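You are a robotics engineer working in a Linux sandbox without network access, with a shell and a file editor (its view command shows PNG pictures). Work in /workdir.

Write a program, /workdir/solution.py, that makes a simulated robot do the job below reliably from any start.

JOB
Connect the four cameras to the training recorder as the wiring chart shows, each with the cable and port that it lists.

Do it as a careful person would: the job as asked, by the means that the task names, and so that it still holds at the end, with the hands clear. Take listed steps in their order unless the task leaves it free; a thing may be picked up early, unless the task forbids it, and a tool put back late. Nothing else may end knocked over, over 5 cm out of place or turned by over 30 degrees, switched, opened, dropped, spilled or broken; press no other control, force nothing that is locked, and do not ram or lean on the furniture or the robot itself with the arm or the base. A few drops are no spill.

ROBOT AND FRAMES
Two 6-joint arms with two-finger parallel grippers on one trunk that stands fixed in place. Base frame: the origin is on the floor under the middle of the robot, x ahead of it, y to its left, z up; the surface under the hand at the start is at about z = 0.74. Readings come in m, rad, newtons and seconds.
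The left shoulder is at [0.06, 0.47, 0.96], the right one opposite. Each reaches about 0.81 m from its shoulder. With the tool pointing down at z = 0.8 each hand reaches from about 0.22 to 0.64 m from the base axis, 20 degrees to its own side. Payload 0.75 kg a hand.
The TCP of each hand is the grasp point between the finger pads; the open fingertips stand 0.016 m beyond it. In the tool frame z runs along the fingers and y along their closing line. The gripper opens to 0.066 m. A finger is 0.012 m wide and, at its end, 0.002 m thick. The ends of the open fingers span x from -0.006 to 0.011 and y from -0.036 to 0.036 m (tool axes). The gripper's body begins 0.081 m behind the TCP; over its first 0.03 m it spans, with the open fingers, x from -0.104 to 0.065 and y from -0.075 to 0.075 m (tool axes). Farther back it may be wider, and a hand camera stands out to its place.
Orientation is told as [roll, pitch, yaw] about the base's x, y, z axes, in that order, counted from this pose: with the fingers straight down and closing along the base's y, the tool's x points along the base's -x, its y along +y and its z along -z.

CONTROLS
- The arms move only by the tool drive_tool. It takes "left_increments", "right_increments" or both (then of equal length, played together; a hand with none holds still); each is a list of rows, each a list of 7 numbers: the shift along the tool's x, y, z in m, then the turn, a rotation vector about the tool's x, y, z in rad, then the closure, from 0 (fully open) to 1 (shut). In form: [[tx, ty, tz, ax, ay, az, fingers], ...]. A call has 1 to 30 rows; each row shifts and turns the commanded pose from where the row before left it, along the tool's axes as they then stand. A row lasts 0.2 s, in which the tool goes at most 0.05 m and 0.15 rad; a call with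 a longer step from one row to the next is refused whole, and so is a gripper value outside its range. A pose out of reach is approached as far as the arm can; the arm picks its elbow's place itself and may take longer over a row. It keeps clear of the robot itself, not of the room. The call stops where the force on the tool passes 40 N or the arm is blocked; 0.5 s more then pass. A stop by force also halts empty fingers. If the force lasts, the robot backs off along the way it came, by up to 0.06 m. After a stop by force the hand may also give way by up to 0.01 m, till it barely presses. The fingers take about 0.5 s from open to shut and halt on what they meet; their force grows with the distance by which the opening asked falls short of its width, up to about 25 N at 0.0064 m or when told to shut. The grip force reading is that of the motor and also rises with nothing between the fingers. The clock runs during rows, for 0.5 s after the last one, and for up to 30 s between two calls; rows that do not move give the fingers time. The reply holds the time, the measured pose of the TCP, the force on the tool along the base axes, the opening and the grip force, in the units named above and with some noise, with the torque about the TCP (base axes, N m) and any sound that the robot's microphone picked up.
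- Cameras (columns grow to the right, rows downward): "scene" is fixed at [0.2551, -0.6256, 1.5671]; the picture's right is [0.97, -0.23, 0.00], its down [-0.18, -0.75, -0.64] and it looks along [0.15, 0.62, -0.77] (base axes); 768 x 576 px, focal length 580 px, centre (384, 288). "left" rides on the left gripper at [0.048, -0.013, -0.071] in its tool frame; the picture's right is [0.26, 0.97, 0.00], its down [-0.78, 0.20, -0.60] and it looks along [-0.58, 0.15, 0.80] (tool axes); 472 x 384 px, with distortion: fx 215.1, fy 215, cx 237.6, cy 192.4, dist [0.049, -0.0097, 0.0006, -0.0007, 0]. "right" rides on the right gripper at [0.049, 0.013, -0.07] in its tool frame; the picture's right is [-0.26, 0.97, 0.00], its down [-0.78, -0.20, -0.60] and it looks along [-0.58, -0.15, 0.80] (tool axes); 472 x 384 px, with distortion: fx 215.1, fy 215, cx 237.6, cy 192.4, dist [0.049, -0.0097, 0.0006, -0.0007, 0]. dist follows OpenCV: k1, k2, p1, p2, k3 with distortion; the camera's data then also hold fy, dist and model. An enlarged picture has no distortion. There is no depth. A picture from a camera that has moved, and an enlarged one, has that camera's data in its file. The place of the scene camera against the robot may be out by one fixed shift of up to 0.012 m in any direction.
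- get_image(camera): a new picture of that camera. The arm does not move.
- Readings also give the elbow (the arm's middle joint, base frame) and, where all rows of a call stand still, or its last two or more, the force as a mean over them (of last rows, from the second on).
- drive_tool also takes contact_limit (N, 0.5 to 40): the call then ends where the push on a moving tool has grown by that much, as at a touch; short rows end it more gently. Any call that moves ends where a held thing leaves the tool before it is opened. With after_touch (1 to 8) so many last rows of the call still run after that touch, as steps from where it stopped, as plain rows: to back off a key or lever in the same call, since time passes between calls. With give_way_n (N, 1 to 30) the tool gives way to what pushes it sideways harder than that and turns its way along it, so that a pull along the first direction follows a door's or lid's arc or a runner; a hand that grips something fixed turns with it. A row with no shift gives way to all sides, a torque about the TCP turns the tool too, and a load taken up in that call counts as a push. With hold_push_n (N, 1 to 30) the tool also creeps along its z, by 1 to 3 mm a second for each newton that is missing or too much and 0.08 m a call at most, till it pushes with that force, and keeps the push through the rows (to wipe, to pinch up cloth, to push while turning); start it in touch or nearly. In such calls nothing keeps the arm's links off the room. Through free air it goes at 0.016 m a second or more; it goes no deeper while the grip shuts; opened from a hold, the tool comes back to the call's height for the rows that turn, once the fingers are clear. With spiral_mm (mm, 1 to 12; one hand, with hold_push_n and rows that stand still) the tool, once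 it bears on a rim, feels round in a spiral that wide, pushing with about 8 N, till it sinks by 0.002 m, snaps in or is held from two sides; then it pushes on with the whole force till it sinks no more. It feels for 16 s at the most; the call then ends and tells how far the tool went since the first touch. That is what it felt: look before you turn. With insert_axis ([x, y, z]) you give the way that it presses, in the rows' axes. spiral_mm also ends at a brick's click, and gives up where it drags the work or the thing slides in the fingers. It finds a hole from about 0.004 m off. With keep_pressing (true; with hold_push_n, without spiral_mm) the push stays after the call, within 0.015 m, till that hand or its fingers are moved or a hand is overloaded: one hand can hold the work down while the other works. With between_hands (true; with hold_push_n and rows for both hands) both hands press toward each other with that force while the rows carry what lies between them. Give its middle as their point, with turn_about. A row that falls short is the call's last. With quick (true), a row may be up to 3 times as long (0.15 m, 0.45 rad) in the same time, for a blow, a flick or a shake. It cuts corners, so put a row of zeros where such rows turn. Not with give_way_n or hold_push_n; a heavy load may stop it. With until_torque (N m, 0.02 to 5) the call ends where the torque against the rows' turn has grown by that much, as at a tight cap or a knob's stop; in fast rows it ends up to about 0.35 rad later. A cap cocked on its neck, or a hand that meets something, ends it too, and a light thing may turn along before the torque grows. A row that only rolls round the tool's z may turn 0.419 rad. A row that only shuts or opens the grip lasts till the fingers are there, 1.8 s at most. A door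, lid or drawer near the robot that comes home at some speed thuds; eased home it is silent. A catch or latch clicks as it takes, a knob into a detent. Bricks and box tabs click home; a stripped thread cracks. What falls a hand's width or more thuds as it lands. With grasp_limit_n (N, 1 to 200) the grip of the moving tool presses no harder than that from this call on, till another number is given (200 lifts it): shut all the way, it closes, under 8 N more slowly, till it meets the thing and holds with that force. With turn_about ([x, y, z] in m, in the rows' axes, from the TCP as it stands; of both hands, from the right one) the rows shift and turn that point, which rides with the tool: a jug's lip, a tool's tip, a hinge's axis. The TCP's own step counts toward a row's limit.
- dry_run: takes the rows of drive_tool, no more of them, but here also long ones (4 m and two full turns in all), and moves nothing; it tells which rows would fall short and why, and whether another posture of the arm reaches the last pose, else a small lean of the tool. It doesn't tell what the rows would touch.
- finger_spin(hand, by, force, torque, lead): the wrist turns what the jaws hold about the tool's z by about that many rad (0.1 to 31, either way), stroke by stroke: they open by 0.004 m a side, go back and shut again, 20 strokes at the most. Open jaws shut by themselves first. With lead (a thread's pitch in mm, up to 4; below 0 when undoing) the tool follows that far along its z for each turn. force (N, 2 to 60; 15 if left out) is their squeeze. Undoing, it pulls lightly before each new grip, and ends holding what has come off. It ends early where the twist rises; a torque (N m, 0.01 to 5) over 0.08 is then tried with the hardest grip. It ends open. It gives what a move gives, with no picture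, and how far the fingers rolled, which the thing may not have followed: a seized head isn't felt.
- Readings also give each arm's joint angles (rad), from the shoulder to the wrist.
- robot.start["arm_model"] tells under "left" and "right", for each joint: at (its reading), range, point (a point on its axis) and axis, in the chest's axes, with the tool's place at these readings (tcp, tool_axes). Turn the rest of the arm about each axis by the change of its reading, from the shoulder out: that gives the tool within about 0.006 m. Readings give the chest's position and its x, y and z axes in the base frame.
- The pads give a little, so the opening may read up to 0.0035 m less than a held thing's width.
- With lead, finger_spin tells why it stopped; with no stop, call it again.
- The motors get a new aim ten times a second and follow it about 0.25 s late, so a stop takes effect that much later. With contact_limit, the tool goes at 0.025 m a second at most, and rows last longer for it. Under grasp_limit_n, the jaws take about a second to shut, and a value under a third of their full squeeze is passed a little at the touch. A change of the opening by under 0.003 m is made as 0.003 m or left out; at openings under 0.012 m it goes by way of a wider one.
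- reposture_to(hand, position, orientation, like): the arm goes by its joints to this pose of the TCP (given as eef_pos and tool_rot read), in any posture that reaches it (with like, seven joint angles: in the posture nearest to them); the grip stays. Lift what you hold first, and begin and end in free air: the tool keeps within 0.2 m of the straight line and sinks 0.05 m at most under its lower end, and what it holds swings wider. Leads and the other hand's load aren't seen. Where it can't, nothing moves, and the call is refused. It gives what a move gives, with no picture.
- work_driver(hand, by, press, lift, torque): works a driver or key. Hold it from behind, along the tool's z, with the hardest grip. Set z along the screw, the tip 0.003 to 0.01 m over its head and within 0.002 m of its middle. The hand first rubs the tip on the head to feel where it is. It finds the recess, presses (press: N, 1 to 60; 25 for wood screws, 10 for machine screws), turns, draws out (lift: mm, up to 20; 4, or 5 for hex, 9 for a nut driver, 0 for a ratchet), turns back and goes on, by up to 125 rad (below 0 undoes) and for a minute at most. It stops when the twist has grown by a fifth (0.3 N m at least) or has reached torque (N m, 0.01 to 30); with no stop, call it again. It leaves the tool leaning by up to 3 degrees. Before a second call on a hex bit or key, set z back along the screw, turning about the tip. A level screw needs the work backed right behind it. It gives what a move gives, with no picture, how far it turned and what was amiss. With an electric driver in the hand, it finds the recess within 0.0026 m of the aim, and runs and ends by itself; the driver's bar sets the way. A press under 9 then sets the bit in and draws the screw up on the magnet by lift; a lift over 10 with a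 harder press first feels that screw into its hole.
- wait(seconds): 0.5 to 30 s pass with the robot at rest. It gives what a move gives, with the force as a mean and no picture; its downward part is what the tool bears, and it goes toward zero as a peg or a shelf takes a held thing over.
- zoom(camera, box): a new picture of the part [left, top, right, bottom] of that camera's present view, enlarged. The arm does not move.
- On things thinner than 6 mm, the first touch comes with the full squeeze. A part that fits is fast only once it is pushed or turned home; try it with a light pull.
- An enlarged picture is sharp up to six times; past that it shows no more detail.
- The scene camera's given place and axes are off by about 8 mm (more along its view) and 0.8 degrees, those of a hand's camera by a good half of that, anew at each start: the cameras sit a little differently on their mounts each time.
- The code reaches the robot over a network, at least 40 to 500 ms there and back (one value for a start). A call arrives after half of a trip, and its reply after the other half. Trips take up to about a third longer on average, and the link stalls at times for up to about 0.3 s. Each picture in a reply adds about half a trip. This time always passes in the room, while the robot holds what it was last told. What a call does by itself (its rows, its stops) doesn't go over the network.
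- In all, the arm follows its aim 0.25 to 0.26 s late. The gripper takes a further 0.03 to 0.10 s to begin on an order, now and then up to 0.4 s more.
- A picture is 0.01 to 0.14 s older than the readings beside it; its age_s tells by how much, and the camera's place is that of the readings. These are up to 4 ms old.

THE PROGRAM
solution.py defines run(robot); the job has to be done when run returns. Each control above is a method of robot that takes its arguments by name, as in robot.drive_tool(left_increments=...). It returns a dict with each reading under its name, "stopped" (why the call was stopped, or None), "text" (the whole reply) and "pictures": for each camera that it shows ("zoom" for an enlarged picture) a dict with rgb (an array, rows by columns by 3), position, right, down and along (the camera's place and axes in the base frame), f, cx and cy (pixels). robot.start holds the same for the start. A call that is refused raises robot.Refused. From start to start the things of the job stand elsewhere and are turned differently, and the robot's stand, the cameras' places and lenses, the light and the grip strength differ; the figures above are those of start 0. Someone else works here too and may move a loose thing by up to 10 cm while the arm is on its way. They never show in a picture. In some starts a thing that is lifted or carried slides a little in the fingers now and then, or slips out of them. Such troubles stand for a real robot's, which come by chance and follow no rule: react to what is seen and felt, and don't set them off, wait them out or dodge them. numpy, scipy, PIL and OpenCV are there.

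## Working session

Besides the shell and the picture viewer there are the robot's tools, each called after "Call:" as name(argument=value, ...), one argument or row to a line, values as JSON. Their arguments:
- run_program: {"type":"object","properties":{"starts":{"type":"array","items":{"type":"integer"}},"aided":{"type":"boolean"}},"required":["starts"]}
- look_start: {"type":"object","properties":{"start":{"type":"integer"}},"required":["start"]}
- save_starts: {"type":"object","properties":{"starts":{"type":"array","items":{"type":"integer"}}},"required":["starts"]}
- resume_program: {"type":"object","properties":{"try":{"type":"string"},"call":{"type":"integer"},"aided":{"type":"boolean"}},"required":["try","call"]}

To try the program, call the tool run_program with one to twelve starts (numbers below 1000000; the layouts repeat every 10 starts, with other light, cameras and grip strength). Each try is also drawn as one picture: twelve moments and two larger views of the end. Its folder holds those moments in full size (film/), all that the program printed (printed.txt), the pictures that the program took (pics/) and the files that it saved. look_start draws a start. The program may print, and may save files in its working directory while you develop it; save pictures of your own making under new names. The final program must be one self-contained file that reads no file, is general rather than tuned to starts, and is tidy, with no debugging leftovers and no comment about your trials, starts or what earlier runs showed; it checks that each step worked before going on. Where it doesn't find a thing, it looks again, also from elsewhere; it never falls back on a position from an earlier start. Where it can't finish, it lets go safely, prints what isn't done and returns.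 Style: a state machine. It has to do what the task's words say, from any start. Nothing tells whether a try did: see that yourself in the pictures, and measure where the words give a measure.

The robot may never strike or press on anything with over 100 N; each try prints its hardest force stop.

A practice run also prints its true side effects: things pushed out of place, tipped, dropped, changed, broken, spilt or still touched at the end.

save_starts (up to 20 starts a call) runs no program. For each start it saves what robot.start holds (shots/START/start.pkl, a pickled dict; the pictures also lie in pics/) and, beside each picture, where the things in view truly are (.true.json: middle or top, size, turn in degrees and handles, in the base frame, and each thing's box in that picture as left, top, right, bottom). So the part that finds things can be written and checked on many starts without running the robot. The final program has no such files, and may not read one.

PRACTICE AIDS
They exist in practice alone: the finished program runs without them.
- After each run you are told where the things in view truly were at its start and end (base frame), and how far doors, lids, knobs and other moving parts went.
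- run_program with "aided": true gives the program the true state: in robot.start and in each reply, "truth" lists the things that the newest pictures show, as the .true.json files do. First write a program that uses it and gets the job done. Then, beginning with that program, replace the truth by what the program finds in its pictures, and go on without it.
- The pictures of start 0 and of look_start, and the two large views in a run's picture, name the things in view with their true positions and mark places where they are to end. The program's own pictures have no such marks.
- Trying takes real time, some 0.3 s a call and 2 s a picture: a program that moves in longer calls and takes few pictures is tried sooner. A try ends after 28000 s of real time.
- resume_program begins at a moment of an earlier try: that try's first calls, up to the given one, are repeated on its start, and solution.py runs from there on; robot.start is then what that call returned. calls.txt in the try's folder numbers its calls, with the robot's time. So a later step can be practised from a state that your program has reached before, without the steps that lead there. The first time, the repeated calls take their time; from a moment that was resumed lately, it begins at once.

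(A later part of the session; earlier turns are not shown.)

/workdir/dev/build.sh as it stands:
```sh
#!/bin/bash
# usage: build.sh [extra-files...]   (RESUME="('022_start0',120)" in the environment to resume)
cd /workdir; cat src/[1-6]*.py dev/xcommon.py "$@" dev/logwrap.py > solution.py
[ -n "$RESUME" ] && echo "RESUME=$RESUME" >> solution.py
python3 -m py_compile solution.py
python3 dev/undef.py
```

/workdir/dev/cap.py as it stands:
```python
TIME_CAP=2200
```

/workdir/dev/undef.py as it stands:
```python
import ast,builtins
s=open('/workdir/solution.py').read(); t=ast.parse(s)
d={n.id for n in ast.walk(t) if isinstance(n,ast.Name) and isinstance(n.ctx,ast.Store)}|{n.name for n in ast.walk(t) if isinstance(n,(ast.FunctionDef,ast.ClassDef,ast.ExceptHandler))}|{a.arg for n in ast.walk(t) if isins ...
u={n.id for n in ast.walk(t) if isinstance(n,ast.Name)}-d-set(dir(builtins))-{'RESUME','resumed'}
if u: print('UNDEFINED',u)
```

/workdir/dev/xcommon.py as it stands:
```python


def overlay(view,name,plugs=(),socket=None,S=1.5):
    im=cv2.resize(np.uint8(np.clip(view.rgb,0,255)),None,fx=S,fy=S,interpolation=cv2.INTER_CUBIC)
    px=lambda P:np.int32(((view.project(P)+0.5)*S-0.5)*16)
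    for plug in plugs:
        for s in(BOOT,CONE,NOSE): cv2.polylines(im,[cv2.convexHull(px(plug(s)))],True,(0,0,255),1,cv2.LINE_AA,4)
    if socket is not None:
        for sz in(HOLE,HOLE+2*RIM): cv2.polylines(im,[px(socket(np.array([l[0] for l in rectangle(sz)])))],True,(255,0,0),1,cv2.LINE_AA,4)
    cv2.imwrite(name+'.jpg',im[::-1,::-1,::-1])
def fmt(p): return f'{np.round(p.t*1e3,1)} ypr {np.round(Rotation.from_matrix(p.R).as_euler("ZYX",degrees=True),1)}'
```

```bash
cd /workdir && cat src/60_job.py
```

```text
# ---------------------------------------------------------------- the job

CABLE_COUNT = 4
MOST_PICKS, MOST_TUCKS = 80, 8
CARRY_Z = TABLE_Z + 0.085
LIGHT_PINCH = 3
LOOKOUTS = ((0.49, 0.3), (0.49, 0.04), (0.49, -0.3), (0.49, -0.1), (0.52, 0.2), (0.53, 0.37),
            (0.52, -0.2), (0.53, -0.37), (0.55, 0.01))
WAGGING = (0.02, 0.045, 0, -0.045, -0.02, 0.02, 0.045, 0, -0.045, 0)


class Job:
    """The state machine: each state is a method that returns the next one, or None at the end."""

    def __init__(self, robot):
        readings = dict(robot.start)
        self.hands = [Hand(robot, side, readings) for side in ('left', 'right')]
        self.hand = self.hands[0]
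        self.cables, self.sockets, self.sights, self.views = [], [], [], []
        self.lookouts = list(LOOKOUTS)
        self.pick = self.seen = self.held = self.target = None
        self.picks_left, self.tucks_left, self.tries_left = MOST_PICKS, MOST_TUCKS, 0
        self.face_depth, self.deepest, self.leaning = 0.0, 0.0, None

    def run(self):
        state = self.calibrate
        while state:
            checkpoint(self, state)  #D
            state = state()

    # ------------------------------------------------------------ helpers

    def park(self, hand):
        return hand.go(tool_pose([0.27, 0.4 * hand.sign, 1.08]))

    def use(self, hand):
        if hand is not self.hand:
            self.park(self.hand)
        self.hand = hand
        return hand

    def plan(self, sightings):
        return [pick for sighting in sightings for pick in plan_picks(sighting, self.hands, self.views)]

    @property
    def devices(self):
        return [box for socket in self.sockets if socket.pose for box in socket.boxes]

    @property
    def bench_middle(self):
        """The middle of the free bench before the devices."""
        return np.array([np.mean([socket.pose.t[0] for socket in self.sockets if socket.pose]) - 0.17, 0, TABLE_Z])

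    def note_sockets(self, view, seen, shift, angle):
        """Add what a picture shows of the sockets, to within so much (m, rad), to what is known."""
        for socket, pose in seen.items():
            socket.pose = socket.pose or pose
            self.sights.append(Sight(self.hand, view, socket, pose, shift, angle))
        if seen:
            reconcile(self.hands, self.sights)
        self.note_obstacles()

    def note_obstacles(self):
        for hand in self.hands:
            hand.obstacles = [STAND] + self.devices

    @property
    def tip(self):
        """The held plug's tip in the socket's frame: depth, aside and up, in mm."""
        return (self.target.inverse @ self.hand.pose @ self.held)(NOSE_TIP) / MM

    def aimed(self, depth, aside, up):
        """The tool's pose that puts the tip there."""
        return at_socket(self.target, self.held, depth * MM, aside * MM, up * MM)

    def push(self, poses, inward, upward=0.0):
        """Follow the poses with the tip pushing (N); False if the arm was stopped."""
        return self.hand.follow(poses, self.target.R @ [inward, 0, upward], self.held(NOSE_TIP), 0) is not None

    def shove(self, way, limit, done):
        """Wag the plug inward (way 1) or outward (-1) until done(), with more force, up to limit(), where it stalls."""
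        force = 5
        for _ in range(20):
            if done() or force > limit():
                break
            depth, aside, up = self.tip
            self.push([self.aimed(depth + way * 0.45 * (k + 1), aside, up) @ Pose(R=turn(Z * wag * 0.6))
                       for k, wag in enumerate(WAGGING[:5] + (0,))], way * force)
            dbg('shove', way * force, np.round(self.tip, 1), np.round(self.target.step_to(self.hand.pose @ self.held)[3:] / DEG, 1), self.hand.readings[self.hand.side + '_ft_force'])  #D
            force += 1 if way * (self.tip[0] - depth) > 1.6 else 4
            self.deepest = max(self.deepest, self.tip[0])
        self.hand.relax()
        return done()

    def well_held(self):
        """Whether the fingers hold the boot squarely by its sides, so that it can be plugged in."""
        offset = self.pick.grip.held.step_to(self.held)
        return (abs(self.hand.width - BOOT_WIDTH + MM) < 1.3 * MM and abs(offset[3]) < 5 * DEG and offset[2] > -4 * MM
                and self.pick.grip.tilt == self.pick.final.tilt and insertion_cost(self.hand, self.pick.socket, self.held) < np.inf)

    def fit_held(self, view, least_share, wide=False):
        """Measure how the plug sits between the fingers; True if it shows there."""
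        model = plug_model(self.pick.cable, view.near_finger)
        starts = [np.zeros(6)]
        if wide:
            starts += [np.r_[x * MM, 0, z * MM, 0, pitch, 0] for x, z, pitch in lattice([-5, 0, 5], [0, -4], [-0.25, 0, 0.25, 0.5])]
            starts += [np.r_[0, 0, 0, roll, 0, 0] for roll in (-0.75, -0.4, 0.4, 0.75, 1.57)]
            starts += [self.held.step_to(self.pick.grip.tool.inverse)]
        fit = max((fit_edges(view, model, view.tool @ self.held.nudged(start), [3 * MM] * 3 + [0.08, 0.15, 0.08],
                             (14, 10, 7, 5, 3, 2, 2)) for start in starts), key=lambda fit: fit.count)
        dbg('held', fit.count, round(fit.share, 2), fmt(self.pick.grip.held.inverse @ view.tool.inverse @ fit.pose), 'w', self.hand.width)  #D
        shot(view, 'held', fit.pose)  #D
        if fit.share < 0.7 and not wide:
            return self.fit_held(view, least_share, True)
        if fit.share < least_share or fit.count < 40:
            return False
        self.held = view.tool.inverse @ fit.pose
        return True

    def measure_loose(self, rough, zoom, shift, span):
        """Measure the picked cable's plug near a rough pose, and note its roll. Gives the picture, the pose that
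        the plug would have if it lay flat at its height, and its pitch; None if it does not show."""
        cable = self.pick.cable
        view = self.hand.look(rough(BOOT_MIDDLE), zoom)
        fit = fit_plug(view, cable, rough, shift, span, self.seen)
        dbg('lying' if zoom < 3 else 'high', fit.count, round(fit.share, 2), fmt(fit.pose))  #D
        shot(view, 'lying' if zoom < 3 else 'high', fit.pose)  #D
        if fit.share < 0.35:
            return None
        self.seen, cable.roll = fit.pose, roll_of(fit.pose)
        flat = level(fit.pose(BOOT_MIDDLE) - Z * rise_for(cable.roll), fit.pose.heading) @ Pose(-BOOT_MIDDLE)
        return view, flat, np.clip(-fit.pose.R[2, 0], -0.3, 0.3)

    def fit_lying(self, shift, span):
        """Measure the plug just below the fingers anew; the picture, or None if it does not show."""
        pick, measured = self.pick, self.measure_loose(self.pick.plug, 2.8, shift, span)
        if measured is None:
            return None
        view, flat, pitch = measured
        pick.sighting.pose = flat
        pick.plug = flat @ pitched(pitch) if can_take(self.hand, flat @ pitched(pitch), pick.grip, 0) else flat
        return view

    def look_down(self, hand, point):
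        """A picture of the bench around a point, from high above it; None if the hand does not get there."""
        lean = np.arctan2(max(0.08 - point[1] * hand.sign, -0.02), 0.4)
        self.use(hand).open_to(FULL_OPENING, 0)
        if not hand.go(hand.vantage(point - Y * hand.sign * 0.05, 0.42, 10 * DEG, 0, lean + 7 * DEG)):
            return None
        return hand.look(point + X * 0.03, 2.0)

    def pinch_cable(self, cable, spot, grip):
        """Come down on a stretch of cable in steps, finding it anew, and pinch it.
        Gives its pose and the tool's, or None if the fingers do not hold it."""
        hand = self.hand
        spot, over, down = (spot @ Pose(BOOT_MIDDLE), *(Pose(-BOOT_MIDDLE) @ grip.placed(opening) for opening in (0.02, 4 * MM)))
        for height, reach in ((0.05, 0.015), (0.018, 0.007)):
            hand.open_to(0.02 if height < 0.03 else FULL_OPENING, 0)
            if not hand.go((spot @ over).shifted(Z * height)):
                return None
            view = hand.look(spot.t, 2.4)
            spot = find_cable(view, cable, spot, reach)
            shot(view, 'tug', *[spot @ Pose(-BOOT_MIDDLE)] if spot else [])  #D
            if spot is None:
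                return None
        tool = spot @ over
        hand.place(tool.shifted(Z * 0.011), 1.5 * MM, 2)
        hand.place(tool.shifted(-Z * 2 * MM), 2 * MM, 2)
        if grip.roll:
            tool = spot @ down
            hand.follow([tool.shifted(-Z * 2 * MM)], -Z * 3, rest=0)
        hand.pinch()
        dbg('tug width', hand.width, hand.readings[hand.side + '_grip_force'], np.round(hand.pose.step_to(tool) * 1e3, 1))  #D
        return (spot, tool) if 1.5 * MM < hand.width < 9 * MM else None

    def open_gently(self):
        """Open the fingers in small steps, so that they push no other cable aside, and raise them."""
        if self.hand.width < 0.022:
            self.hand.open_to(0.018)
            self.hand.open_to(0.024)
        self.hand.glide(self.hand.pose.shifted(Z * 0.02))

    def leave(self):
        """Let go and take the fingers out from among the cables."""
        self.open_gently()
        self.hand.glide(backed(self.hand.pose, 0.03), 0.02)

    def set_down(self, places, takers):
        """Bring the plug down at the best of the places, if possible rolled back toward lying flat, and where it suits
        one of the takers, each a hand with a grip. Gives the place, and whether it got there."""
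        hand = self.hand
        roll = 0 if self.pick.tail else self.pick.grip.held.step_to(self.held)[3]
        best = np.clip(roll, -35 * DEG, 35 * DEG) * (abs(roll) < 60 * DEG)
        ways = sorted(((cost + 3 * abs(mended - best) + 9 * (not wanted), place, mended, wanted) for cost, place in places
                       for mended in {best, 0} for wanted in (takers, [])), key=lambda way: way[0])
        place, mended = next(((place, mended) for _, place, mended, wanted in ways
                              if can_leave(hand, self.held @ rolled(mended - roll), place, wanted)), (self.pick.plug, 0))
        say('lay down', 'back' if place is self.pick.plug else '', fmt(place), 'mend', round(mended / DEG))  #D
        tool = (place @ (self.held @ rolled(mended - roll)).inverse).shifted(Z * (MM + 8 * MM * abs(mended)))
        return place, hand.go(tool.shifted(Z * 0.02), CARRY_Z - 0.02) and hand.glide(tool, 6 * MM)

    # ------------------------------------------------------------ getting to know the place

    def calibrate(self):
        self.park(self.hands[1])
        for hand in self.hands:
            self.use(hand).open_to(FULL_OPENING)
            for x, y, z in ((0.33, 0.12, 0.93), (0.3, 0.25, 0.88), (0.33, 0.04, 0.88), (0.3, 0.4, 0.9)):
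                if hand.go(tool_pose([x, y * hand.sign, z], 0, -12 * DEG)) and hand.calibrate():
                    break
            dbg('calibrated', hand.side, fmt(hand.offset), hand.white)  #D
        return self.read_chart

    def read_chart(self):
        """Both hands look at the chart; its level bars also tell how each is twisted."""
        rows = []
        for hand in self.hands[::-1]:
            self.use(hand)
            for y, z in ((0, 0.995), (0, 0.95), (0, 1.05), (0.1, 1.0), (-0.1, 1.0), (0, 0.9), (0, 1.12)):
                if not hand.go(hand.vantage(np.array([0.7, y, z]), 0.48, 88 * DEG)):
                    continue
                seen, slants = chart_rows(hand.look(np.array([0.7, y, z - 0.04]), 1.5))
                rows += [row for row in seen if all(abs(wrap(row[1] - known[1])) > 10 * DEG for known in rows)]
                dbg('chart', hand.side, np.array([row[1] for row in seen]) / DEG, np.array(slants) / DEG)  #D
                if len(slants) > 1:
                    tool, J = hand.chain.forward(hand.joints)
                    hand.bias[5] -= np.median(slants) * (J[3:, 5] @ tool.R[:, 2])
                    if len(rows) >= CABLE_COUNT:
                        break
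        self.cables = [Cable(row, [other[1] for other in rows]) for row in rows]
        self.sockets = [socket for cable in self.cables for socket in cable.sockets]
        return self.find_devices if len(rows) > 1 else self.finish

    def find_devices(self):
        """Look along the bench until every socket has shown."""
        while self.lookouts and not all(socket.pose for socket in self.sockets):
            point = np.array([*self.lookouts.pop(0), SOCKET_Z + 0.01])
            hand = self.use(self.hands[int(point[1] < 0)])
            if not hand.go(hand.vantage(point, 0.34, 57 * DEG)):
                continue
            for aside in (Y * 0.08, -Y * 0.08):
                view = hand.look(point + aside, 2.4)
                faces = [Pose(point + aside + X * depth) for depth in (-0.05, 0, 0.05)]
                seen = identify_sockets(view, self.sockets, faces, (0.16, 0.05))
                dbg('far', point[1], [socket.name for socket in seen])  #D
                self.note_sockets(view, seen, 12 * MM, 4 * DEG)
        return self.measure_sockets

    def measure_sockets(self):
        """Each hand looks closely, from two sides, at the cameras' sockets and the recorder's ports on its side."""
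        wanted = [socket for socket in self.sockets if socket.pose and not socket.measured]
        for hand in self.hands[::-1]:
            looked = set()
            for socket in sorted(wanted, key=lambda s: -s.pose.t[1] * hand.sign):
                for wish in (20, -20) if socket.pose.t[1] * hand.sign > -0.1 else ():
                    for pose in islice(hand.close_vantages(socket.pose.t, wish * hand.sign), 0, 9, 3):
                        if (socket, wish) in looked or not self.use(hand).go(pose):
                            continue
                        view = hand.look(socket.pose(Z * (-0.008 if socket.framed else 0.012)), 2.3)
                        seen = identify_sockets(view, self.sockets, [socket.pose], (0.06, 0.035))
                        dbg('near', hand.side, [(s.name, fmt(p)) for s, p in seen.items()])  #D
                        self.note_sockets(view, seen, 0.7 * MM, 0.6 * DEG)
                        for other in seen:
                            other.measured = True
                            looked.add((other, wish))
        dbg('sockets', [(s.name, fmt(s.pose)) for s in self.sockets if s.pose])  #D
        for socket in self.sockets:
            socket.pose = socket.pose if socket.measured else None
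        self.sights = [sight for sight in self.sights if sight.socket.measured]
        if self.lookouts and not all(socket.measured for socket in self.sockets):
            return self.find_devices
        return self.sort_out if any(socket.measured for socket in self.sockets) else self.finish

    def sort_out(self):
        """Set the cables' turns. The near ones come first, as the others might sweep them over the bench's front edge;
        but one that runs under another waits for it, since its plug would be carried round that and hook on it."""
        self.note_obstacles()
        views = list(filter(None, (self.look_down(hand, self.bench_middle + Y * 0.34 * hand.sign) for hand in self.hands[::-1])))
< truncated lines 281-358 >
... self.tries_left) * (other.hand is not hand))
        self.pick.regrips_left, self.tries_left = pick.regrips_left, self.tries_left - 1
        shift, angle = pick.hover.distance(self.pick.hover)
        if self.pick.tail:
            return self.tug
        if self.pick.hand is not hand or ((angle > 0.7 or shift > 0.08) and self.tries_left > 0):
            return self.approach if self.tries_left >= 0 else self.let_go
        return self.grasp

    def tug(self):
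        """Pinch the cable behind a plug that cannot be taken itself, and draw the plug out along it.
        The pinch is so light that a cable that is fast somewhere slides through it."""
        pick, hand = self.pick, self.use(self.pick.hand)
        say('tug', pick.socket.name, hand.side, pick.tail, pick.grip.name, np.round(pick.plug.t[:2], 3), fmt(pick.spot), round(pick.cost, 1))  #D
        pinched = self.pinch_cable(pick.cable, pick.spot, pick.grip)
        if pinched is None:
            return self.let_go
        spot, tool = pinched
        pick.socket.begun = True
        self.held = tool.inverse @ spot @ Pose(X * pick.tail * 0.01 - CONE_END)
        hand.glide(tool.shifted(Z * 6 * MM))
        pick.cable.roll = np.clip(pick.cable.roll, -60 * DEG, 60 * DEG)
        hand.pinch(LIGHT_PINCH)
        way = [tool.shifted(Z * 0.008 - spot.R[:, 0] * back) for back in np.arange(0, 0.081, 0.01)]
        hand.move(list(takewhile(hand.can, way)) or way[:1])
        pick.plug = level((hand.pose @ self.held).t, spot.heading)
        return self.lay_down

    def grasp(self):
        """Come down on the plug in steps, measuring it anew, and pinch it."""
        pick, hand, grip = self.pick, self.hand, self.pick.grip
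        dbg('grasp', pick.socket.name, grip.name, fmt(pick.plug))  #D
        if not hand.go(backed(pick.plug @ grip.tool, 0.045)):
            return self.let_go
        planned, view = grip.cost_at(pick.cable.roll), self.fit_lying(0.015, 12)
        if view is None:
            return self.let_go
        if self.tries_left >= 0 and grip.cost_at(pick.cable.roll) > planned + 3:
            hand.glide(backed(hand.pose, 0.04))
            return self.choose
        covered, opening, back = grip.fitted(view, other_things(view, pick.cable, pick.plug), pick.plug)
        tool = grip.placed(opening, back, pick.cable.roll)
        dbg('opening', opening, back, covered)  #D
        hand.open_to(opening, 0)
        if not hand.glide((pick.plug @ tool).shifted(Z * 0.014)) or self.fit_lying(5 * MM, 4) is None:
            return self.let_go
        hand.place((pick.plug @ tool).shifted(Z * 0.011), 1.5 * MM, 2)
        hand.place(pick.plug @ tool, 1.5 * MM, 2)
        dbg('down', np.round(hand.pose.step_to(pick.plug @ tool) * 1e3, 1))  #D
        if hand.pose.distance(pick.plug @ tool)[0] > 4 * MM:
            hand.glide((pick.plug @ tool).shifted(Z * 7 * MM))
            hand.open_to(grip.span + 3 * MM)
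            hand.glide(pick.plug @ tool, 3 * MM)
            hand.relax()
            dbg('down again', np.round(hand.pose.step_to(pick.plug @ tool) * 1e3, 1))  #D
        if grip.roll:
            hand.follow([pick.plug @ grip.placed(BOOT_WIDTH - 3 * MM, back, pick.cable.roll)], -Z * 3, rest=0)
        hand.pinch()
        self.held = grip.held @ Pose(X * back) @ rolled(np.round((pick.cable.roll - grip.roll) / (90 * DEG)) * 90 * DEG)
        return self.lift

    def lift(self):
        """Raise the plug, out from under the stand first, and see how it is held."""
        hand = self.hand
        dbg('width', hand.width)  #D
        if hand.width < 7 * MM:
            return self.let_go
        self.pick.socket.begun = True
        out = X * max(0, STAND_X + 0.03 - (hand.pose @ self.held)(NOSE_TIP)[0])
        hand.move([hand.pose.shifted(out * share + Z * up) for share, up in ((0.5, 0.006), (1, 0.012), (1, 0.025))])
        seen = self.fit_held(hand.look((hand.pose @ self.held)(-X * 8 * MM), 4), 0.45)
        self.tries_left = 4
        if not self.pick.final:
            return self.lay_down
        return self.carry if seen and self.well_held() else self.regrip

    def regrip(self):
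        """Set the plug down and take it anew. One that a twisted cable would roll over stays lightly pinched
        and pressed on the bench while the fingers slide over it."""
        pick, hand = self.pick, self.hand
        pick.regrips_left -= 1
        if pick.regrips_left < 0 or hand.width < BOOT_HEIGHT or (hand.width > BOOT_WIDTH + MM and pick.cable.twisted):
            return self.lay_down
        say('regrip')  #D
        place, reached = self.set_down(nearby_places(pick, self.views), [(hand, pick.final)])
        if not reached:
            return self.let_go
        pick.plug, pick.grip = level(np.r_[(hand.pose @ self.held).t[:2], LYING_Z], place.heading), pick.final
        if not pick.cable.twisted:
            self.open_gently()
            hand.open_to(FULL_OPENING, 0)
            return self.grasp
        hand.pinch(LIGHT_PINCH)
        hand.follow(hand.pose.line_to((pick.plug @ pick.grip.tool).shifted(-Z * MM), 2 * MM, 0.06), -Z * 6, rest=2)
        dbg('slid', np.round(hand.pose.step_to(pick.plug @ pick.grip.tool) / np.repeat([MM, DEG], 3), 1), hand.width)  #D
        hand.relax()
        hand.pinch()
        self.held = pick.grip.held
        return self.lift

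    def lay_down(self):
        """Put the plug where it is easier to take, for this hand or the other."""
        place, _ = self.set_down(resting_places(self.pick, self.views), next_takers(self.pick, self.hands))
        self.pick.cable.laid.append(place.t)
        return self.let_go

    def give_up(self):
        """This hand does not get the plug in as it holds it now."""
        say('give up')  #D
        self.pick.socket.setbacks[self.hand.side] += 1
        return self.lay_down

    def let_go(self):
        """Leave the plug; a way that has left it where it was will not be the first choice again."""
        say('let go')  #D
        self.pick.cable.tried.append((self.pick.origin, self.pick.tail))
        self.leave()
        return self.survey

    # ------------------------------------------------------------ plugging in

    def carry(self):
        hand = self.hand
        self.target = self.pick.socket.pose
        if hand.go(at_socket(self.target, self.held, -0.04, 0, 0.01), CARRY_Z):
            return self.align
        return self.give_up

    def align(self):
        """Close in on the socket, low and a little to its side so that the camera sees both it and the plug."""
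        hand, socket = self.hand, self.pick.socket
        self.tries_left -= 1
        for gap, aside in ((26, 6), (11, 4)):
            if not hand.glide(self.aimed(-gap, -aside * hand.sign, -3)):
                return self.give_up
            view = hand.look(((hand.pose @ self.held).t + self.target.t) / 2, 3.4)
            if hand.width < 7 * MM:
                return self.let_go
            if gap > 20 and not self.fit_held(view, 0.55):
                return self.give_up
            if gap > 20 and not self.well_held():
                return self.regrip
            plug = view.tool @ self.held
            hidden = view.fingers | grow(view.mask(plug(NOSE), plug(BOOT)) | view.coloured & (view.saturation > 0.3), 3)
            places = match_sockets(view, self.target, socket.framed, hidden, [(gap / 2 + 2) * MM] * 2)
            fit = fit_edges(view, socket_model(socket.framed, hidden), places[0][1],
                            [8 * MM] * 3 + [0.015] * 3, (6, 4, 3, 2)) if places else Fit(self.target)
            dbg('socket', places and round(places[0][0], 2), fit.count, round(fit.share, 2), fmt(fit.pose), 'tip', np.round((fit.pose.inverse @ plug)(NOSE_TIP) * 1e3, 1))  #D
            shot(view, 'align', plug, socket=fit.pose)  #D
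            if fit.share > 0.6:
                self.note_sockets(view, {socket: fit.pose}, 0.4 * MM, 10 * DEG)
                self.target = Pose(self.sights[-1].pose.t, socket.pose.R)
            elif gap > 20:
                return self.align if self.tries_left > 0 else self.give_up
        return self.enter

    def enter(self):
        """Touch the face just above the socket, and wag the tip down over it until it slips in."""
        hand = self.hand
        hand.heard, self.face_depth, self.deepest = '', 0.0, 0.0
        hand.move([self.aimed(-8, 0, 6.5), self.aimed(-5.5, 0, 5.5), self.aimed(-3, 0, 4.5)])
        trace = [self.tip]  #D
        if hand.follow([self.aimed(-0.5, 0, 4), self.aimed(1.2, 0, 3.5)], rest=0) is None:
            return self.withdraw
        trace += [self.tip]  #D
        self.push([self.aimed(1.2, 0, 3.5)], 2.5)
        trace += [self.tip]  #D
        self.face_depth = np.clip(self.tip[0], -1.5, 2.8)
        for goal in (-0.3, -0.3, -1.3, 1.2):
            depth, aside, up = self.tip
            if depth > self.face_depth + (1.8 if up < 2.5 else 4):
                break
            self.push([self.aimed(self.face_depth + 1.2 * share, aside * (1 - share), up + (goal - up) * share)
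                       @ Pose(R=turn(Z * wag)) for share, wag in zip(np.linspace(0.1, 1, 10), WAGGING)],
                      2.5, np.clip(goal - up, -0.5, 0.5))
            trace += [self.tip]  #D
        dbg('enter', *np.round(trace, 1))  #D
        return self.seat

    def seat(self):
        """Push straight on until the latch is heard, hard only where the plug is well in, and feel that it stays there."""
        home = self.shove(1, lambda: np.clip(3 * (self.tip[0] - self.face_depth), 8, 30) * (self.tip[0] < 24),
                          lambda: 'snap' in self.hand.heard or 'click' in self.hand.heard)
        if home:
            self.shove(1, lambda: 13, lambda: self.tip[0] - self.face_depth > SEATED_DEPTH / MM - 0.8)
            depth, aside, up = self.tip
            self.push([self.aimed(depth + step, aside, up) for step in (1, 2)], 8)
            dbg('pressed', np.round(self.tip, 1))  #D
            self.hand.relax()
        return self.release if home and self.tip[0] > self.deepest - 2 else self.withdraw

    def withdraw(self):
        """Draw the plug back for another try."""
        hand = self.hand
        say('not home', np.round(self.tip, 1))  #D
        shot(hand.look(self.target.t, 4), 'stuck', hand.pose @ self.held, socket=self.target)  #D
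        if not self.shove(-1, lambda: 30, lambda: self.tip[0] < self.face_depth + 2):
            self.tries_left -= 1
            return self.seat if self.tries_left > 0 else self.let_go
        hand.follow(hand.pose.line_to(self.aimed(-12, *self.tip[1:]), 4 * MM, 0.1))
        return self.align if self.tries_left > 0 else self.give_up

    def release(self):
        hand, socket = self.hand, self.pick.socket
        say('home', socket.name, np.round(self.tip, 1), 'face', round(self.face_depth, 1))  #D
        socket.filled, socket.cable.laid, socket.cable.roll = True, [], 0.0
        hand.open_to(0.024)
        hand.follow(hand.pose.line_to(backed(hand.pose, 0.03), 0.01, 0.1) + [backed(hand.pose, 0.05), backed(hand.pose, 0.07)])
        return self.survey

    # ------------------------------------------------------------ ending

    def check_stand(self):
        """Look back along the foot of the stand for a loop of cable that leans on it."""
        self.note_obstacles()
        for hand in sorted(self.hands, key=lambda hand: hand is not self.hand):
            point = STAND_FOOT + Y * 0.16 * hand.sign
            poses = (hand.vantage(point, distance, slope * DEG, heading * DEG)
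                     for heading, distance, slope in product((180, 160, -160, 140, -140), (0.24, 0.2), (68, 60)))
            self.use(hand).open_to(FULL_OPENING, 0)
            if not any(hand.go(pose) for pose in islice((pose for pose in poses if hand.can(pose, 0.012)), 4)):
                continue
            view = hand.look(point, 1.1)
            shot(view, 'back')  #D
            for cable in self.cables:
                apex = leaning_point(view, cable)
                if apex is not None:
                    self.leaning = cable, apex
                    return self.tuck if self.tucks_left > 0 else self.inspect
        self.leaning = None
        return self.inspect

    def tuck(self):
        """Draw a leaning loop off the stand by one of its legs, and let it back, low, into the gap underneath."""
        (cable, apex), self.tucks_left = self.leaning, self.tucks_left - 1
        hand = self.hands[int(apex[1] < 0)]
        view = self.look_down(hand, np.array([STAND_X + 0.08, apex[1], TABLE_Z]))
        ways = leg_pinches(view, cable, hand, apex) if view else []
        if not ways:
            return self.check_stand
        _, spot, grip = min(ways, key=lambda way: way[0])
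        say('tuck', cable.name, fmt(spot), grip.name)  #D
        shot(view, 'tuck', spot)  #D
        cable.tried.append((spot.t, None))
        pinched = self.pinch_cable(cable, spot, grip)
        if pinched:
            spot, tool = pinched
            away = spot.R[:, 0] * np.sign(spot.R[0, 0])
            dipped = Pose(spot.t + Z * 2 * MM, turn(np.cross(away, Z) * 10 * DEG)) @ tool.shifted(-spot.t)
            hand.relax()
            for backs in ((0.01, 0.02, 0.03, 0.04), np.arange(0.035, -0.001, -0.005)):
                hand.move(list(takewhile(lambda pose: hand.can(pose, 0), (dipped.shifted(away * back) for back in backs))) or [hand.pose])
        self.leave()
        return self.check_stand

    def inspect(self):
        """See that every plug is still in its socket."""
        unchecked = [socket for socket in self.sockets if socket.filled]
        for socket in sorted(unchecked, key=lambda s: -s.pose.t[1] * self.hand.sign):
            hand = self.hands[int(socket.pose.t[1] < 0)]
            for pose in islice(hand.close_vantages(socket.pose.t), 0, 12, 3):
                if socket in unchecked and self.use(hand).go(pose):
                    hand.open_to(FULL_OPENING)
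                    view = hand.look(socket.pose(BOOT_MIDDLE), 2.0)
                    shot(view, 'inspect', socket.pose)  #D
                    unchecked = [other for other in unchecked if not shows_plug(view, other)]
        for socket in unchecked:
            say('unplugged', socket.name)  #D
            socket.filled = False
        return self.survey if any(cable.open_sockets for cable in self.cables) and self.picks_left > 0 else self.finish

    def finish(self):
        for hand in self.hands:
            self.park(hand)
        if len(self.cables) < CABLE_COUNT:
            print(f'Not done: only {len(self.cables)} rows of the chart could be read.')
        for socket in self.sockets:
            if not socket.filled:
                print(f'Not done: {socket.name} is not connected.')
        if self.leaning:
            print(f'Not done: the {self.leaning[0].name} cable may still lean on the stand.')


def run(robot):
    Job(robot).run()
```

```bash
cd /workdir && sed -n 275,362p src/60_job.py
```

```text
    def sort_out(self):
        """Set the cables' turns. The near ones come first, as the others might sweep them over the bench's front edge;
        but one that runs under another waits for it, since its plug would be carried round that and hook on it."""
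        self.note_obstacles()
        views = list(filter(None, (self.look_down(hand, self.bench_middle + Y * 0.34 * hand.sign) for hand in self.hands[::-1])))
        for view in views: shot(view, 'sort')  #D
        lanes = {cable: lane_of(views, cable, self.bench_middle) for cable in self.cables}
        order = sorted(self.cables, key=lanes.get)
        for view in views:
            upper, lower = first_crossing(view, self.cables)
            if upper and lanes[upper] > lanes[lower]:
                order = [cable for cable in order if cable not in (upper, lower)]
                order[1:1], upper.lane = (upper, lower), lanes[lower]
        for place, cable in enumerate(order):
            cable.turn = place
        say('order', [(cable.name, round(lanes[cable], 3), cable.lane) for cable in order])  #D
        return self.survey

    # ------------------------------------------------------------ fetching a plug

    def survey(self):
        """Look over the bench and choose the next plug. The cameras come first, so that no loose end is dragged
        under the recorder's leads."""
        cables = [cable for cable in self.cables if cable.open_sockets]
        if self.hand.readings['time_s'] > globals().get('TIME_CAP', 1400): return self.finish  #D
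        if not cables or self.picks_left <= 0:
            return self.check_stand
        self.picks_left -= 1
        self.note_obstacles()
        due = [cable.open_sockets[0] for cable in cables]
        due = [socket for socket in due if socket.begun] or [socket for socket in due if not socket.framed] or due
        self.views, picks, own = [], [], self.hand.sign
        for x, y in ((0, 0.11), (0, -0.11), (-0.1, 0), (0.08, 0), (0, 0.34), (-0.1, 0.25), (0, 0.55),
                     (0, -0.34), (-0.1, -0.25), (0, -0.55)):
            point = self.bench_middle + [x, y * own, 0]
            view = self.look_down(self.hands[int(point[1] < 0)] if abs(y) > 0.2 else self.hand, point)
            if view is None:
                continue
            self.views.append(view)
            sightings = [plug for cable in cables for plug in loose_plugs(self.views, cable, self.devices)]
            dbg('survey', self.hand.side, x, y * own, [(s.cable.name, round(s.doubt, 1), *np.round(s.pose.t[:2], 3), round(s.pose.heading / DEG)) for s in sightings])  #D
            shot(self.views[-1], 'survey', *[s.pose for s in sightings])  #D
            picks += self.plan(sightings)
            if len(self.views) > 1 and any(pick.socket in due and pick.doubt < 4 for pick in picks):
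                break
        else:
            picks += self.plan([end for socket in due for view in self.views for end in hidden_ends(view, socket.cable)])
            dbg('hidden', sorted({(p.cable.name, *np.round(p.origin[:2], 2)) for p in picks}))  #D
        if not picks:
            self.picks_left -= 10
            return self.inspect
        self.pick = min(picks, key=lambda pick: pick.cost)
        self.tries_left = 3
        return self.tug if self.pick.tail else self.approach

    def approach(self):
        """Hover over the plug, and find it in the closer view."""
        pick, hand = self.pick, self.use(self.pick.hand)
        say('pick', pick.socket.name, hand.side, pick.grip.name, f'direct{pick.final.tilt}' if pick.final else f'relay{pick.tail}', np.round(pick.plug.t[:2], 3), round(pick.plug.heading / DEG), round(pick.cost, 1))  #D
        hand.open_to(FULL_OPENING, 0)
        if not hand.go(pick.hover):
            return self.let_go
        view = hand.look(pick.plug(BOOT_MIDDLE), 1.7)
        self.views.append(view)
        sightings = sorted(loose_plugs(self.views, pick.cable, self.devices, pick.plug),
                           key=lambda sighting: np.linalg.norm(sighting.pose.t - pick.plug.t))[:1]
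        shot(view, 'hover', *[s.pose for s in sightings])  #D
        dbg('hover', [round(s.doubt, 1) for s in sightings])  #D
        if not sightings:
            pick.tail = None
            return self.let_go
        pick.sighting, measured = sightings[0], self.measure_loose(sightings[0].pose, 4, 5 * MM, 4)
        if measured:
            pick.sighting.pose = measured[1]
        return self.choose

    def choose(self):
        """Choose the hand and the grip by what has just been seen of the plug."""
        pick, hand, picks = self.pick, self.hand, self.plan([self.pick.sighting])
        if not picks:
            pick.tail = None
            return self.let_go
        self.pick = min(picks, key=lambda other: other.cost + (7.5 - 2 * self.tries_left) * (other.hand is not hand))
        self.pick.regrips_left, self.tries_left = pick.regrips_left, self.tries_left - 1
        shift, angle = pick.hover.distance(self.pick.hover)
        if self.pick.tail:
            return self.tug
```

```bash
cd /workdir && cat src/55_plan.py
```

```text
# ---------------------------------------------------------------- choosing what to take, and how

SEATED_DEPTH = NOSE_LENGTH
HOVER = 0.11
TAILS = (1, 3, 5, 7, 9, 12, 15, 18, 22, 26)


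class Grip:
    """A way to pinch a lying plug or cable: the fingers tilted along it, skewed across it and rolled
    about it. Shutting them squares it up."""

    def __init__(self, tilt, skew=0, roll=0, best_tilt=25):
        self.tilt, self.roll, self.square = tilt, roll * DEG, skew == 0 and roll == 0
        self.R = turn(Z * skew * DEG) @ turn(X * roll * DEG) @ turn(-Y * tilt * DEG) @ FINGERS_DOWN
        self.span = BOOT_WIDTH / np.cos(skew * DEG) + 10 * MM * abs(np.tan(skew * DEG))
        self.cost = abs(tilt - best_tilt) / 12 + (abs(skew) / 18) ** 1.3 + (abs(roll) / 20) ** 1.3
        self.tool = self.placed(self.span + 10 * MM)
        self.held = self.tool.inverse if self.square else Grip(tilt).held
        self.name = (tilt, skew, roll)  #D

    def cost_at(self, roll):
        """What the grip costs on a plug that is rolled so far, or on a cable (None).
        Fingers far askew would jam on a plug's edges, and pass over a cable."""
        if roll is None:
            return self.cost + 6 * (abs(self.roll) > 20 * DEG)
        askew = abs(wrap(4 * (roll - self.roll))) / 4
        return self.cost + (askew / (14 * DEG)) ** 1.3 + 3 * (abs(half_wrap(roll - self.roll)) > 45 * DEG) + 20 * (askew > 24 * DEG)

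    def placed(self, opening, back=0.0, roll=0.0):
        """The tool, its fingertips just over the bench, in the frame that the plug would have if it were not rolled."""
        tips = np.vstack([finger_corners(side, opening, 0)[:4] for side in (1, -1)]) @ self.R.T
        height, closing = 1.2 * MM - BOOT_HEIGHT / 2 - tips[:, 2].min(), self.R[:, 1]
        middle = BOOT_MIDDLE - X * back - tips.mean(0)
        middle += closing * closing[2] * (rise_for(roll) - height - tips[:, 2].mean()) / (1 - closing[2] ** 2)
        return Pose([middle[0], middle[1], height], self.R)

    def fitted(self, view, others, plug):
        """The opening and the place along the plug that keep the fingertips clearest of other things:
        the share of their way that is covered, the opening, and how far back from the boot's middle."""
        ways = []
        for margin, back in product((12 * MM, 9 * MM, 6 * MM), (0, 3 * MM, 6 * MM, -3 * MM * (self.tilt > 22))):
            opening = self.span + margin
            sweep = lattice(np.linspace(-6.5, 6.5, 7) * MM, np.linspace(-1, 1, 25) * (opening / 2 + 3.5 * MM), [0]) @ self.R.T
            covered = view.read(others, view.project(plug(sweep * [1, 1, 0] + BOOT_MIDDLE - [back, 0, 2 * MM]))).mean()
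            ways.append((covered + 3 * abs(back) - 3 * margin, covered, opening, back))
        return min(ways)[1:]


PLUG_GRIPS = [Grip(tilt, skew, roll) for tilt, skew, roll in product(
    (25, 32, 40, 21, 17, 8, -5, -20, -35), (0, 15, -15, 30, -30, 42, -42, 54, -54), (0, 9, -9, 17, -17, 26, -26, 35, -35, 44, -44, 53, -53, 62, -62))
    if abs(tilt) + abs(roll) < 68]
CABLE_GRIPS = [Grip(*angles, 8) for angles in product((8, 25, -12, -30), (0, 25, -25), (0, 12, -12, 24, -24, 36, -36))]


def backed(tool, distance):
    return tool @ Pose(-Z * distance)


def at_socket(socket_pose, held, depth, aside=0.0, up=0.0):
    """The tool's pose that puts the held plug's tip that deep into a socket."""
    return socket_pose @ Pose([depth - NOSE_LENGTH, aside, up]) @ held.inverse


def insertion_cost(hand, socket, held, spare=0.0):
    """How awkward it is to plug in with the plug held so; infinite where the hand cannot."""
    home, before = (at_socket(socket.pose, held, depth) for depth in (SEATED_DEPTH, -0.04))
    if not (hand.can(home, spare / 2, spare) and hand.can(before, spare, spare)):
        return np.inf
    stretch = np.linalg.norm(home(-Z * WRIST_TO_TCP) - hand.chain.shoulder)
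    return (100 * max(0, stretch - 0.545) + 12 * max(0, 0.25 - hand.posture(before)[4])
            + 2 * socket.setbacks[hand.side])


def inserters(socket, hands):
    """The hands and square grips that serve for a socket, with how much worse each is than the best."""
    costs = {(hand, grip): grip.cost + insertion_cost(hand, socket, grip.held, 2 * MM)
             + sum(3 * np.isinf(insertion_cost(hand, socket, grip.held @ pitched(slip))) for slip in (-3 * DEG, 3 * DEG))
             for hand in hands for grip in PLUG_GRIPS if grip.square}
    return {way: cost - min(costs.values()) for way, cost in costs.items() if cost < np.inf}


def can_take(hand, plug, grip, spare=4 * MM):
    return ((plug @ grip.tool)(GRIPPER_BODY)[:, 2].min() > TABLE_Z + 8 * MM
            and all(hand.can(backed(plug @ grip.tool, distance), 3 * MM + spare, spare) for distance in (0, 0.04, HOVER)))


def other_things(view, cable, plug):
    """Where the picture shows cables, other than the plug (or the stretch of cable) at that pose."""
    own = grow(view.mask(*(plug(solid) for solid in (BOOT, CONE, NOSE, STUB))), 1 + 0.7 * MM * view.scale(plug.t))
    return np.float32(view.coloured & ~(own & grow(cable.pixels(view), 2)))


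class Sighting:
    """A cable's loose end, with the trail behind it and how doubtful it is: the pose of its plug or, where that
    is hidden, of the last that shows of the cable. mate is the cable's other plug, if that shows too."""

    def __init__(self, cable, pose, trail, doubt, hidden=False):
        self.cable, self.pose, self.trail, self.doubt = cable, pose, trail, doubt
        self.hidden, self.mate = hidden, None


def on_bench(view, point):
    """Where on the bench a point above it seems to lie."""
    return view.hit(view.project(point), Z * LYING_Z, Z)


def bench_points(view, chosen):
    """The points on the bench behind those of the chosen pixels that are vivid."""
    pixels = np.argwhere((chosen & (view.saturation > VIVID) & ~view.fingers)[::3, ::3])
    return view.hit(pixels[:, ::-1] * 3, Z * LYING_Z, Z)


def loose_plugs(views, cable, devices, expected=None):
    """The cable's loose plugs that the last of the pictures shows; seated ones and mirror images are left out."""
    view, sightings = views[-1], []
    plugs = find_plugs(view, cable)
    if expected:
        plugs.append(best_heading(view, plug_evidence(view, cable), expected(BOOT_MIDDLE),
                                  expected.heading + np.arange(-12, 13, 4) * DEG, 0.015))
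    seated = [on_bench(view, seat(way * BOOT_MIDDLE)) for seat in cable.seats for way in (1, -1)]
    for score, pose in plugs:
        middle = pose(BOOT_MIDDLE)
        apart = 0.008 + 0.035 * np.linalg.norm(middle - view.camera.t)
        if clearance(devices, middle[None]) < 0 or any(np.linalg.norm(middle - seat) < apart for seat in seated):
            continue
        fit = fit_plug(view, cable, pose, 3 * MM, 0)
        if fit.share > 0.4:
            trail = max((trace_cable(seen, plug_evidence(seen, cable), pose, 28) for seen in views), key=len)
            doubt = 8 * max(0, 0.85 - score) + 10 * max(0, 0.8 - fit.share)
            sightings.append(Sighting(cable, pose, trail, doubt))
    sightings.sort(key=lambda sighting: sighting.doubt)
    sightings = [sighting for k, sighting in enumerate(sightings) if all(
        np.linalg.norm(sighting.pose(BOOT_MIDDLE) - other.pose(BOOT_MIDDLE)) > 12 * MM for other in sightings[:k])]
    sightings = sightings[:len(cable.open_sockets)]
    if len(sightings) == 2:
        sightings[0].mate, sightings[1].mate = sightings[1].pose, sightings[0].pose
    return sightings


def cable_trails(view, cable):
    """Trails along all that shows of a cable, in both directions."""
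    evidence, points = plug_evidence(view, cable), bench_points(view, cable.pixels(view))
    trails = [trace_cable(view, evidence, level(point, heading * DEG) @ Pose(-CONE_END), 65)
              for point in points[::len(points) // 10 + 1] for heading in range(0, 360, 60)]
    return sorted((trail for trail in trails if len(trail) > 8), key=len, reverse=True)


def hidden_ends(view, cable):
    """The places where the cable ends or passes out of sight, other than at a seated plug."""
    starts = [level(on_bench(view, seat(CONE_END)), seat.heading) @ Pose(-CONE_END) for seat in cable.seats]
    legs = [pose.t for start in starts for pose in trace_cable(view, plug_evidence(view, cable), start, 15)]
    legs, ends = cKDTree([np.zeros(3)] + legs), []
    for trail in cable_trails(view, cable):
        end, *back = (pose @ level([0, 0, 0], np.pi) for pose in trail[::-1])
        at_rim = view.read(view.fingers, view.project(end(FEELER + X * 0.035)), 1).max() > 0
        seated = (legs.query([pose.t for pose in back[:10]])[0] < 7 * MM).sum() > 3
        to_seat = any(np.linalg.norm(end(X * 0.07) - seat(CONE_END)) < 0.08 for seat in cable.seats)
        if not seated and all(np.linalg.norm(end.t - other.pose.t) > 0.03 for other in ends):
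            ends.append(Sighting(cable, end, back[2:], 6 - len(back) / 10 + 7 * at_rim + 9 * to_seat, hidden=True))
    return sorted(ends, key=lambda end: end.doubt)[:2]


def lane_of(views, cable, middle):
    """How far ahead the cable lies near the middle of the bench."""
    points = np.vstack([middle] + [bench_points(view, cable.pixels(view)) for view in views])
    return np.median(points[np.abs(points[:, 1]) < 0.27, 0])


def first_crossing(view, cables):
    """The upper and the lower cable of the crossing nearest the middle of the bench, where the plugs lie, or Nones.
    The upper one cuts the lower one's picture in pieces."""
    crossings = [(np.inf, None, None)]
    for upper, lower in permutations(cables, 2):
        vivid = np.uint8(lower.pixels(view) & (view.saturation > VIVID) & ~view.fingers)
        count, labels = cv2.connectedComponents(cv2.morphologyEx(vivid, cv2.MORPH_OPEN, np.ones((3, 3))))
        pieces, above = [np.argwhere(labels == k) for k in range(1, count)], grow(upper.pixels(view), 2)
        for one, other in combinations([piece for piece in pieces if len(piece) > 40], 2):
            gaps, nearest = cKDTree(one).query(other)
            row, column = (other[gaps.argmin()] + one[nearest[gaps.argmin()]]) // 2
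            point = view.hit([column, row], Z * LYING_Z, Z)
            if gaps.min() < 0.055 * view.scale(point) and above[row, column]:
                dbg('over', upper.name, lower.name, np.round(point[:2], 3), round(gaps.min()))  #D
                crossings.append((abs(point[1]), upper, lower))
    return min(crossings, key=lambda crossing: crossing[0])[1:]


def shows_plug(view, socket):
    """Whether the picture shows the cable's plug standing in the socket."""
    if not view.inside(view.project(socket.pose(BOOT))).all():
        return False
    own = socket.cable.pixels(view)
    boot = view.mask(socket.pose(BOOT)) & ~view.fingers & (own | ~view.coloured)
    dbg('shows', socket.name, round(own[boot].mean(), 2), boot.sum())  #D
    return boot.sum() > 500 and own[boot].mean() > 0.6


def leaning_point(view, cable):
    """Where the cable shows against the face of the stand, or None."""
    vivid = np.uint8(cable.pixels(view) & (view.saturation > 1.2 * VIVID) & ~view.fingers)
    pixels = np.argwhere(cv2.morphologyEx(vivid, cv2.MORPH_OPEN, np.ones((3, 3))))[:, ::-1]
    points = view.hit(pixels[view.ray(pixels)[:, 0] < 0], STAND_FOOT, X)
    points = points[(np.abs(points - STAND_FOOT - Z * 0.033) < [1, 0.45, 0.034]).all(1)]
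    dbg('lean', cable.name, len(points), np.round(points.max(0), 3) if len(points) else '')  #D
    return np.median(points, 0) if len(points) > 15 else None


def leg_pinches(view, cable, hand, apex):
    """The ways to pinch a leg of the cable's loop a little before its apex, as (cost, spot, grip)."""
    spots = [pose @ Pose(-BOOT_MIDDLE) for trail in cable_trails(view, cable)[:4] for pose in trail[2:-2]
             if np.linalg.norm(pose.t - apex) < 0.17]
    grips = sorted((grip for grip in CABLE_GRIPS if not grip.roll), key=lambda grip: grip.cost)
    return [(grip.cost + 30 * grip.fitted(view, other_things(view, cable, spot), spot)[0] + 3 * abs(spot.R[1, 0])
             + 50 * abs(spot(BOOT_MIDDLE)[0] - STAND_X - 0.075)
             + sum(2 * (np.linalg.norm(place - spot.t) < 0.04) for place, _ in cable.tried), spot, grip)
            for spot in spots for grip in islice((grip for grip in grips if can_take(hand, spot, grip)), 1)]


class Pick:
    """A plan to take a plug for a socket: by its boot, or by its cable so many centimetres behind it (tail).
    final is the grip with which the same hand plugs it in; without one the plug is only moved to a better place."""

    def __init__(self, sighting, socket, hand, grip, spot, tail, cost, final=None):
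        self.socket, self.hand, self.grip, self.spot, self.tail, self.final = socket, hand, grip, spot, tail, final
        self.sighting, self.regrips_left = sighting, 2
        self.plug, self.cable, self.trail = sighting.pose, sighting.cable, [] if tail else sighting.trail
        self.origin, self.hover = self.plug.t, backed(spot @ grip.tool, HOVER)
        self.doubt = sighting.doubt + sum(1.5 + 4 * (way in (tail, None)) for place, way in self.cable.tried
                                          if np.linalg.norm(place - self.origin) < 0.03)
        self.cost = cost + self.doubt + (tail and 4 + tail / 4) + (0 if final else 3 + 2 * len(self.cable.laid))
        self.cost += sum(socket.setbacks.values()) + 12 * np.linalg.norm(socket.pose.t - self.origin)
        self.cost += 0 if socket.begun else 170 - 120 * self.origin[0] if socket.framed else 45 + 15 * self.cable.turn
        other, = (s for s in self.cable.sockets if s is not socket)
        if sighting.mate and other.pose:
            mate_on_left = self.plug.inverse(sighting.mate.t)[1] > 0
            self.cost += 8 * (mate_on_left != (other.pose.t[1] > socket.pose.t[1]))


def plan_picks(sighting, hands, views):
    """All ways to go on with a loose end toward its cable's next socket."""
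    spots = {tail: sighting.trail[tail] @ Pose(-BOOT_MIDDLE) for tail in TAILS if tail < len(sighting.trail) - 1}
    socket = sighting.cable.open_sockets[0]
    ways, picks = inserters(socket, hands), []
    for tail, spot in (spots if sighting.hidden else {0: sighting.pose, **spots}).items():
        view = max(views, key=lambda view: view.scale(spot.t) * (view.read(view.fingers, view.project(spot(BOOT)), 1).max() < 1))
        others, roll = other_things(view, sighting.cable, spot), None if tail else sighting.cable.roll
        grips = sorted(CABLE_GRIPS if tail else PLUG_GRIPS, key=lambda grip: grip.cost_at(roll))[:250]
        for hand in hands if ways else ():
            for grip in islice((grip for grip in grips if can_take(hand, spot, grip)), 1 if tail else 14):
                cost = grip.cost_at(roll) + 30 * grip.fitted(view, others, spot)[0]
                picks.append(Pick(sighting, socket, hand, grip, spot, tail, cost))
                finals = {square: more - square.cost if square.tilt == grip.tilt else more + 2
                          for (inserter, square), more in ways.items() if inserter is hand}
                if finals and not tail and abs(half_wrap(roll - grip.roll)) < 45 * DEG:
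                    final = min(finals, key=finals.get)
                    picks.append(Pick(sighting, socket, hand, grip, spot, tail, cost + finals[final], final))
    return picks


def next_takers(pick, hands):
    """The hands that serve well for the pick's socket, with the grips in which they would take the plug.
    A twisted cable rolls its plug back the same way wherever that is laid."""
    return [(hand, min((grip for grip in PLUG_GRIPS if grip.tilt == square.tilt), key=lambda grip: grip.cost_at(pick.cable.roll)))
            for (hand, square), cost in inserters(pick.socket, hands).items() if cost < 1.2]


def room_around(pick, views):
    """A function that tells how far other cables, and the seated end of its own, stay from the plug at some place."""
    points = [np.zeros(3)] + [bench_points(view, ~pick.cable.pixels(view)) for view in views]
    for view, seat in product(views, pick.cable.seats):
        own = bench_points(view, pick.cable.pixels(view))
        points.append(own[np.linalg.norm(own - seat.t, axis=1) < 0.12])
    others, plug = cKDTree(np.vstack(points)), lattice([-0.025, -0.01, 0.01], [0], [0])
    return lambda place: others.query(place(plug))[0].min()


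def overreach(pick, place):
    """The cost of taking the plug so far from its cable's seated end that it might pull on that."""
    return sum(100 * max(0, np.linalg.norm(place.t - seat.t) - max(0.45, np.linalg.norm(pick.origin - seat.t)))
               for seat in pick.cable.seats)


def resting_places(pick, views):
    """Places to leave the plug at, each with its cost: best clear, on the way to its socket, and with the cable
    drawn out straight behind it. Turning the plug the wrong way round would curl the cable up, and a cable that
    crosses another slips off that best along its lane."""
    def cost(place):
        pull, shift = place(-X * 0.05) - anchor, np.linalg.norm(place.t - pick.plug.t)
        curl = abs(place.heading - chord - wrap(np.arctan2(pull[1], pull[0]) - chord)) / (40 * DEG)
        return (10 * abs(shift - 0.05) + 6 * np.linalg.norm(place.t - pick.socket.pose.t)
                + (30 + 60 * abs(pick.cable.roll)) * max(0, 0.12 - np.linalg.norm(pull)) + 120 * max(0, 0.04 - room(place)) + curl * min(curl, 3)
                + (40 * abs(place.t[0] - pick.cable.lane) if pick.cable.lane and not pick.cable.seats else 0)
                + overreach(pick, place) + sum(40 * max(0, 0.08 - np.linalg.norm(place.t - earlier)) for earlier in pick.cable.laid))

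    trail = [pick.plug @ Pose(CONE_END)] + pick.trail[1:14]
    anchor, room = trail[-1](-X * 0.01 * (14 - len(trail))), room_around(pick, views)
    way = np.unwrap([pose.heading for pose in trail])[-1]
    chord = way + wrap(np.arctan2(*(pick.plug.t - anchor)[1::-1]) - way)
    places = [level([x, y, LYING_Z], heading * DEG) for x, y, heading in lattice(
        np.arange(0.27, 0.46, 0.02), np.arange(-0.36, 0.37, 0.02), np.arange(-120, 121, 15))]
    return [(cost(place), place) for place in places]


def nearby_places(pick, views):
    """Places to press the plug on the bench at, each with its cost: best just clear, and near where it lay."""
    room, shifts = room_around(pick, views), np.arange(-0.15, 0.151, 0.015)
    places = [(20 * np.hypot(x, y) + abs(angle) / 40, level(np.r_[pick.plug.t[:2] + [x, y], LYING_Z], pick.plug.heading + angle * DEG))
              for x, y, angle in lattice(shifts, shifts, np.arange(-90, 91, 15))]
    return [(cost + 400 * max(0, 0.018 - room(place)), place) for cost, place in places]


def can_leave(hand, held, place, takers):
    """Whether the hand can set the plug down there, and one of the takers, if any are named, can have it."""
    tool = place @ held.inverse
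    return (clearance(hand.obstacles, place(np.array([NOSE_TIP, CONE_END]) + Z * 0.025)) > 0.03
            and all(hand.can(tool.shifted(Z * z), 0.012, 4 * MM) for z in (0, 0.06))
            and (not takers or any(can_take(taker, place, grip, 0.012) for taker, grip in takers)))
```

```bash
cd /workdir && dev/build.sh dev/cap.py && tail -5 solution.py && ls dev
```

```text
            if 'resumed' in globals(): state=resumed(job) or None
            while state:
                checkpoint(job,state); state=state()
        else: _run(r)
    finally: _pk.dump((r.start,r.log,r.snaps),open('log.pkl','wb'))
a1.py
a10.py
a11.py
a12.py
a13.py
a14.py
a15.py
a16.py
a17.py
a18.py
a19.py
a2.py
a20.py
a21.py
a22.py
a23.py
a3.py
a4.py
a5.py
a6.py
a7.py
a8.py
a9.py
b1.py
b2.py
b3.py
b4.py
b5.py
b6.py
ba.py
ba2.py
brief.py
build.sh
c1.py
c10.py
c11.py
c2.py
c3.py
c4.py
c5.py
c6.py
c7.py
c8.py
c9.py
cap.py
e1.py
e10.py
e11.py
e12.py
e13.py
e14.py
e15.py
e16.py
e17.py
e18.py
e19.py
e2.py
e20.py
e3.py
e4.py
e5.py
e6.py
e7.py
e7head.py
e8.py
e9.py
ed.py
ev.sh
explib.py
jd.py
jl.py
k1.py
kin.py
lib.py
logwrap.py
mont.py
only.py
order.py
p1.py
p2.py
p3.py
p4.py
peek.py
pics.sh
plot.py
res.py
rolls.py
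solution_030.py
src_b045
src_b050
src_ctx11a
src_ctx2
src_ctx3
src_ctx4
src_ctx5
src_ctx6
src_ctx7
src_ctx8
src_ctx9
src_handover
t1.py
t2.py
tidyx.py
top.py
tugs.py
undef.py
vis0.py
xcommon.py
xe.py
```

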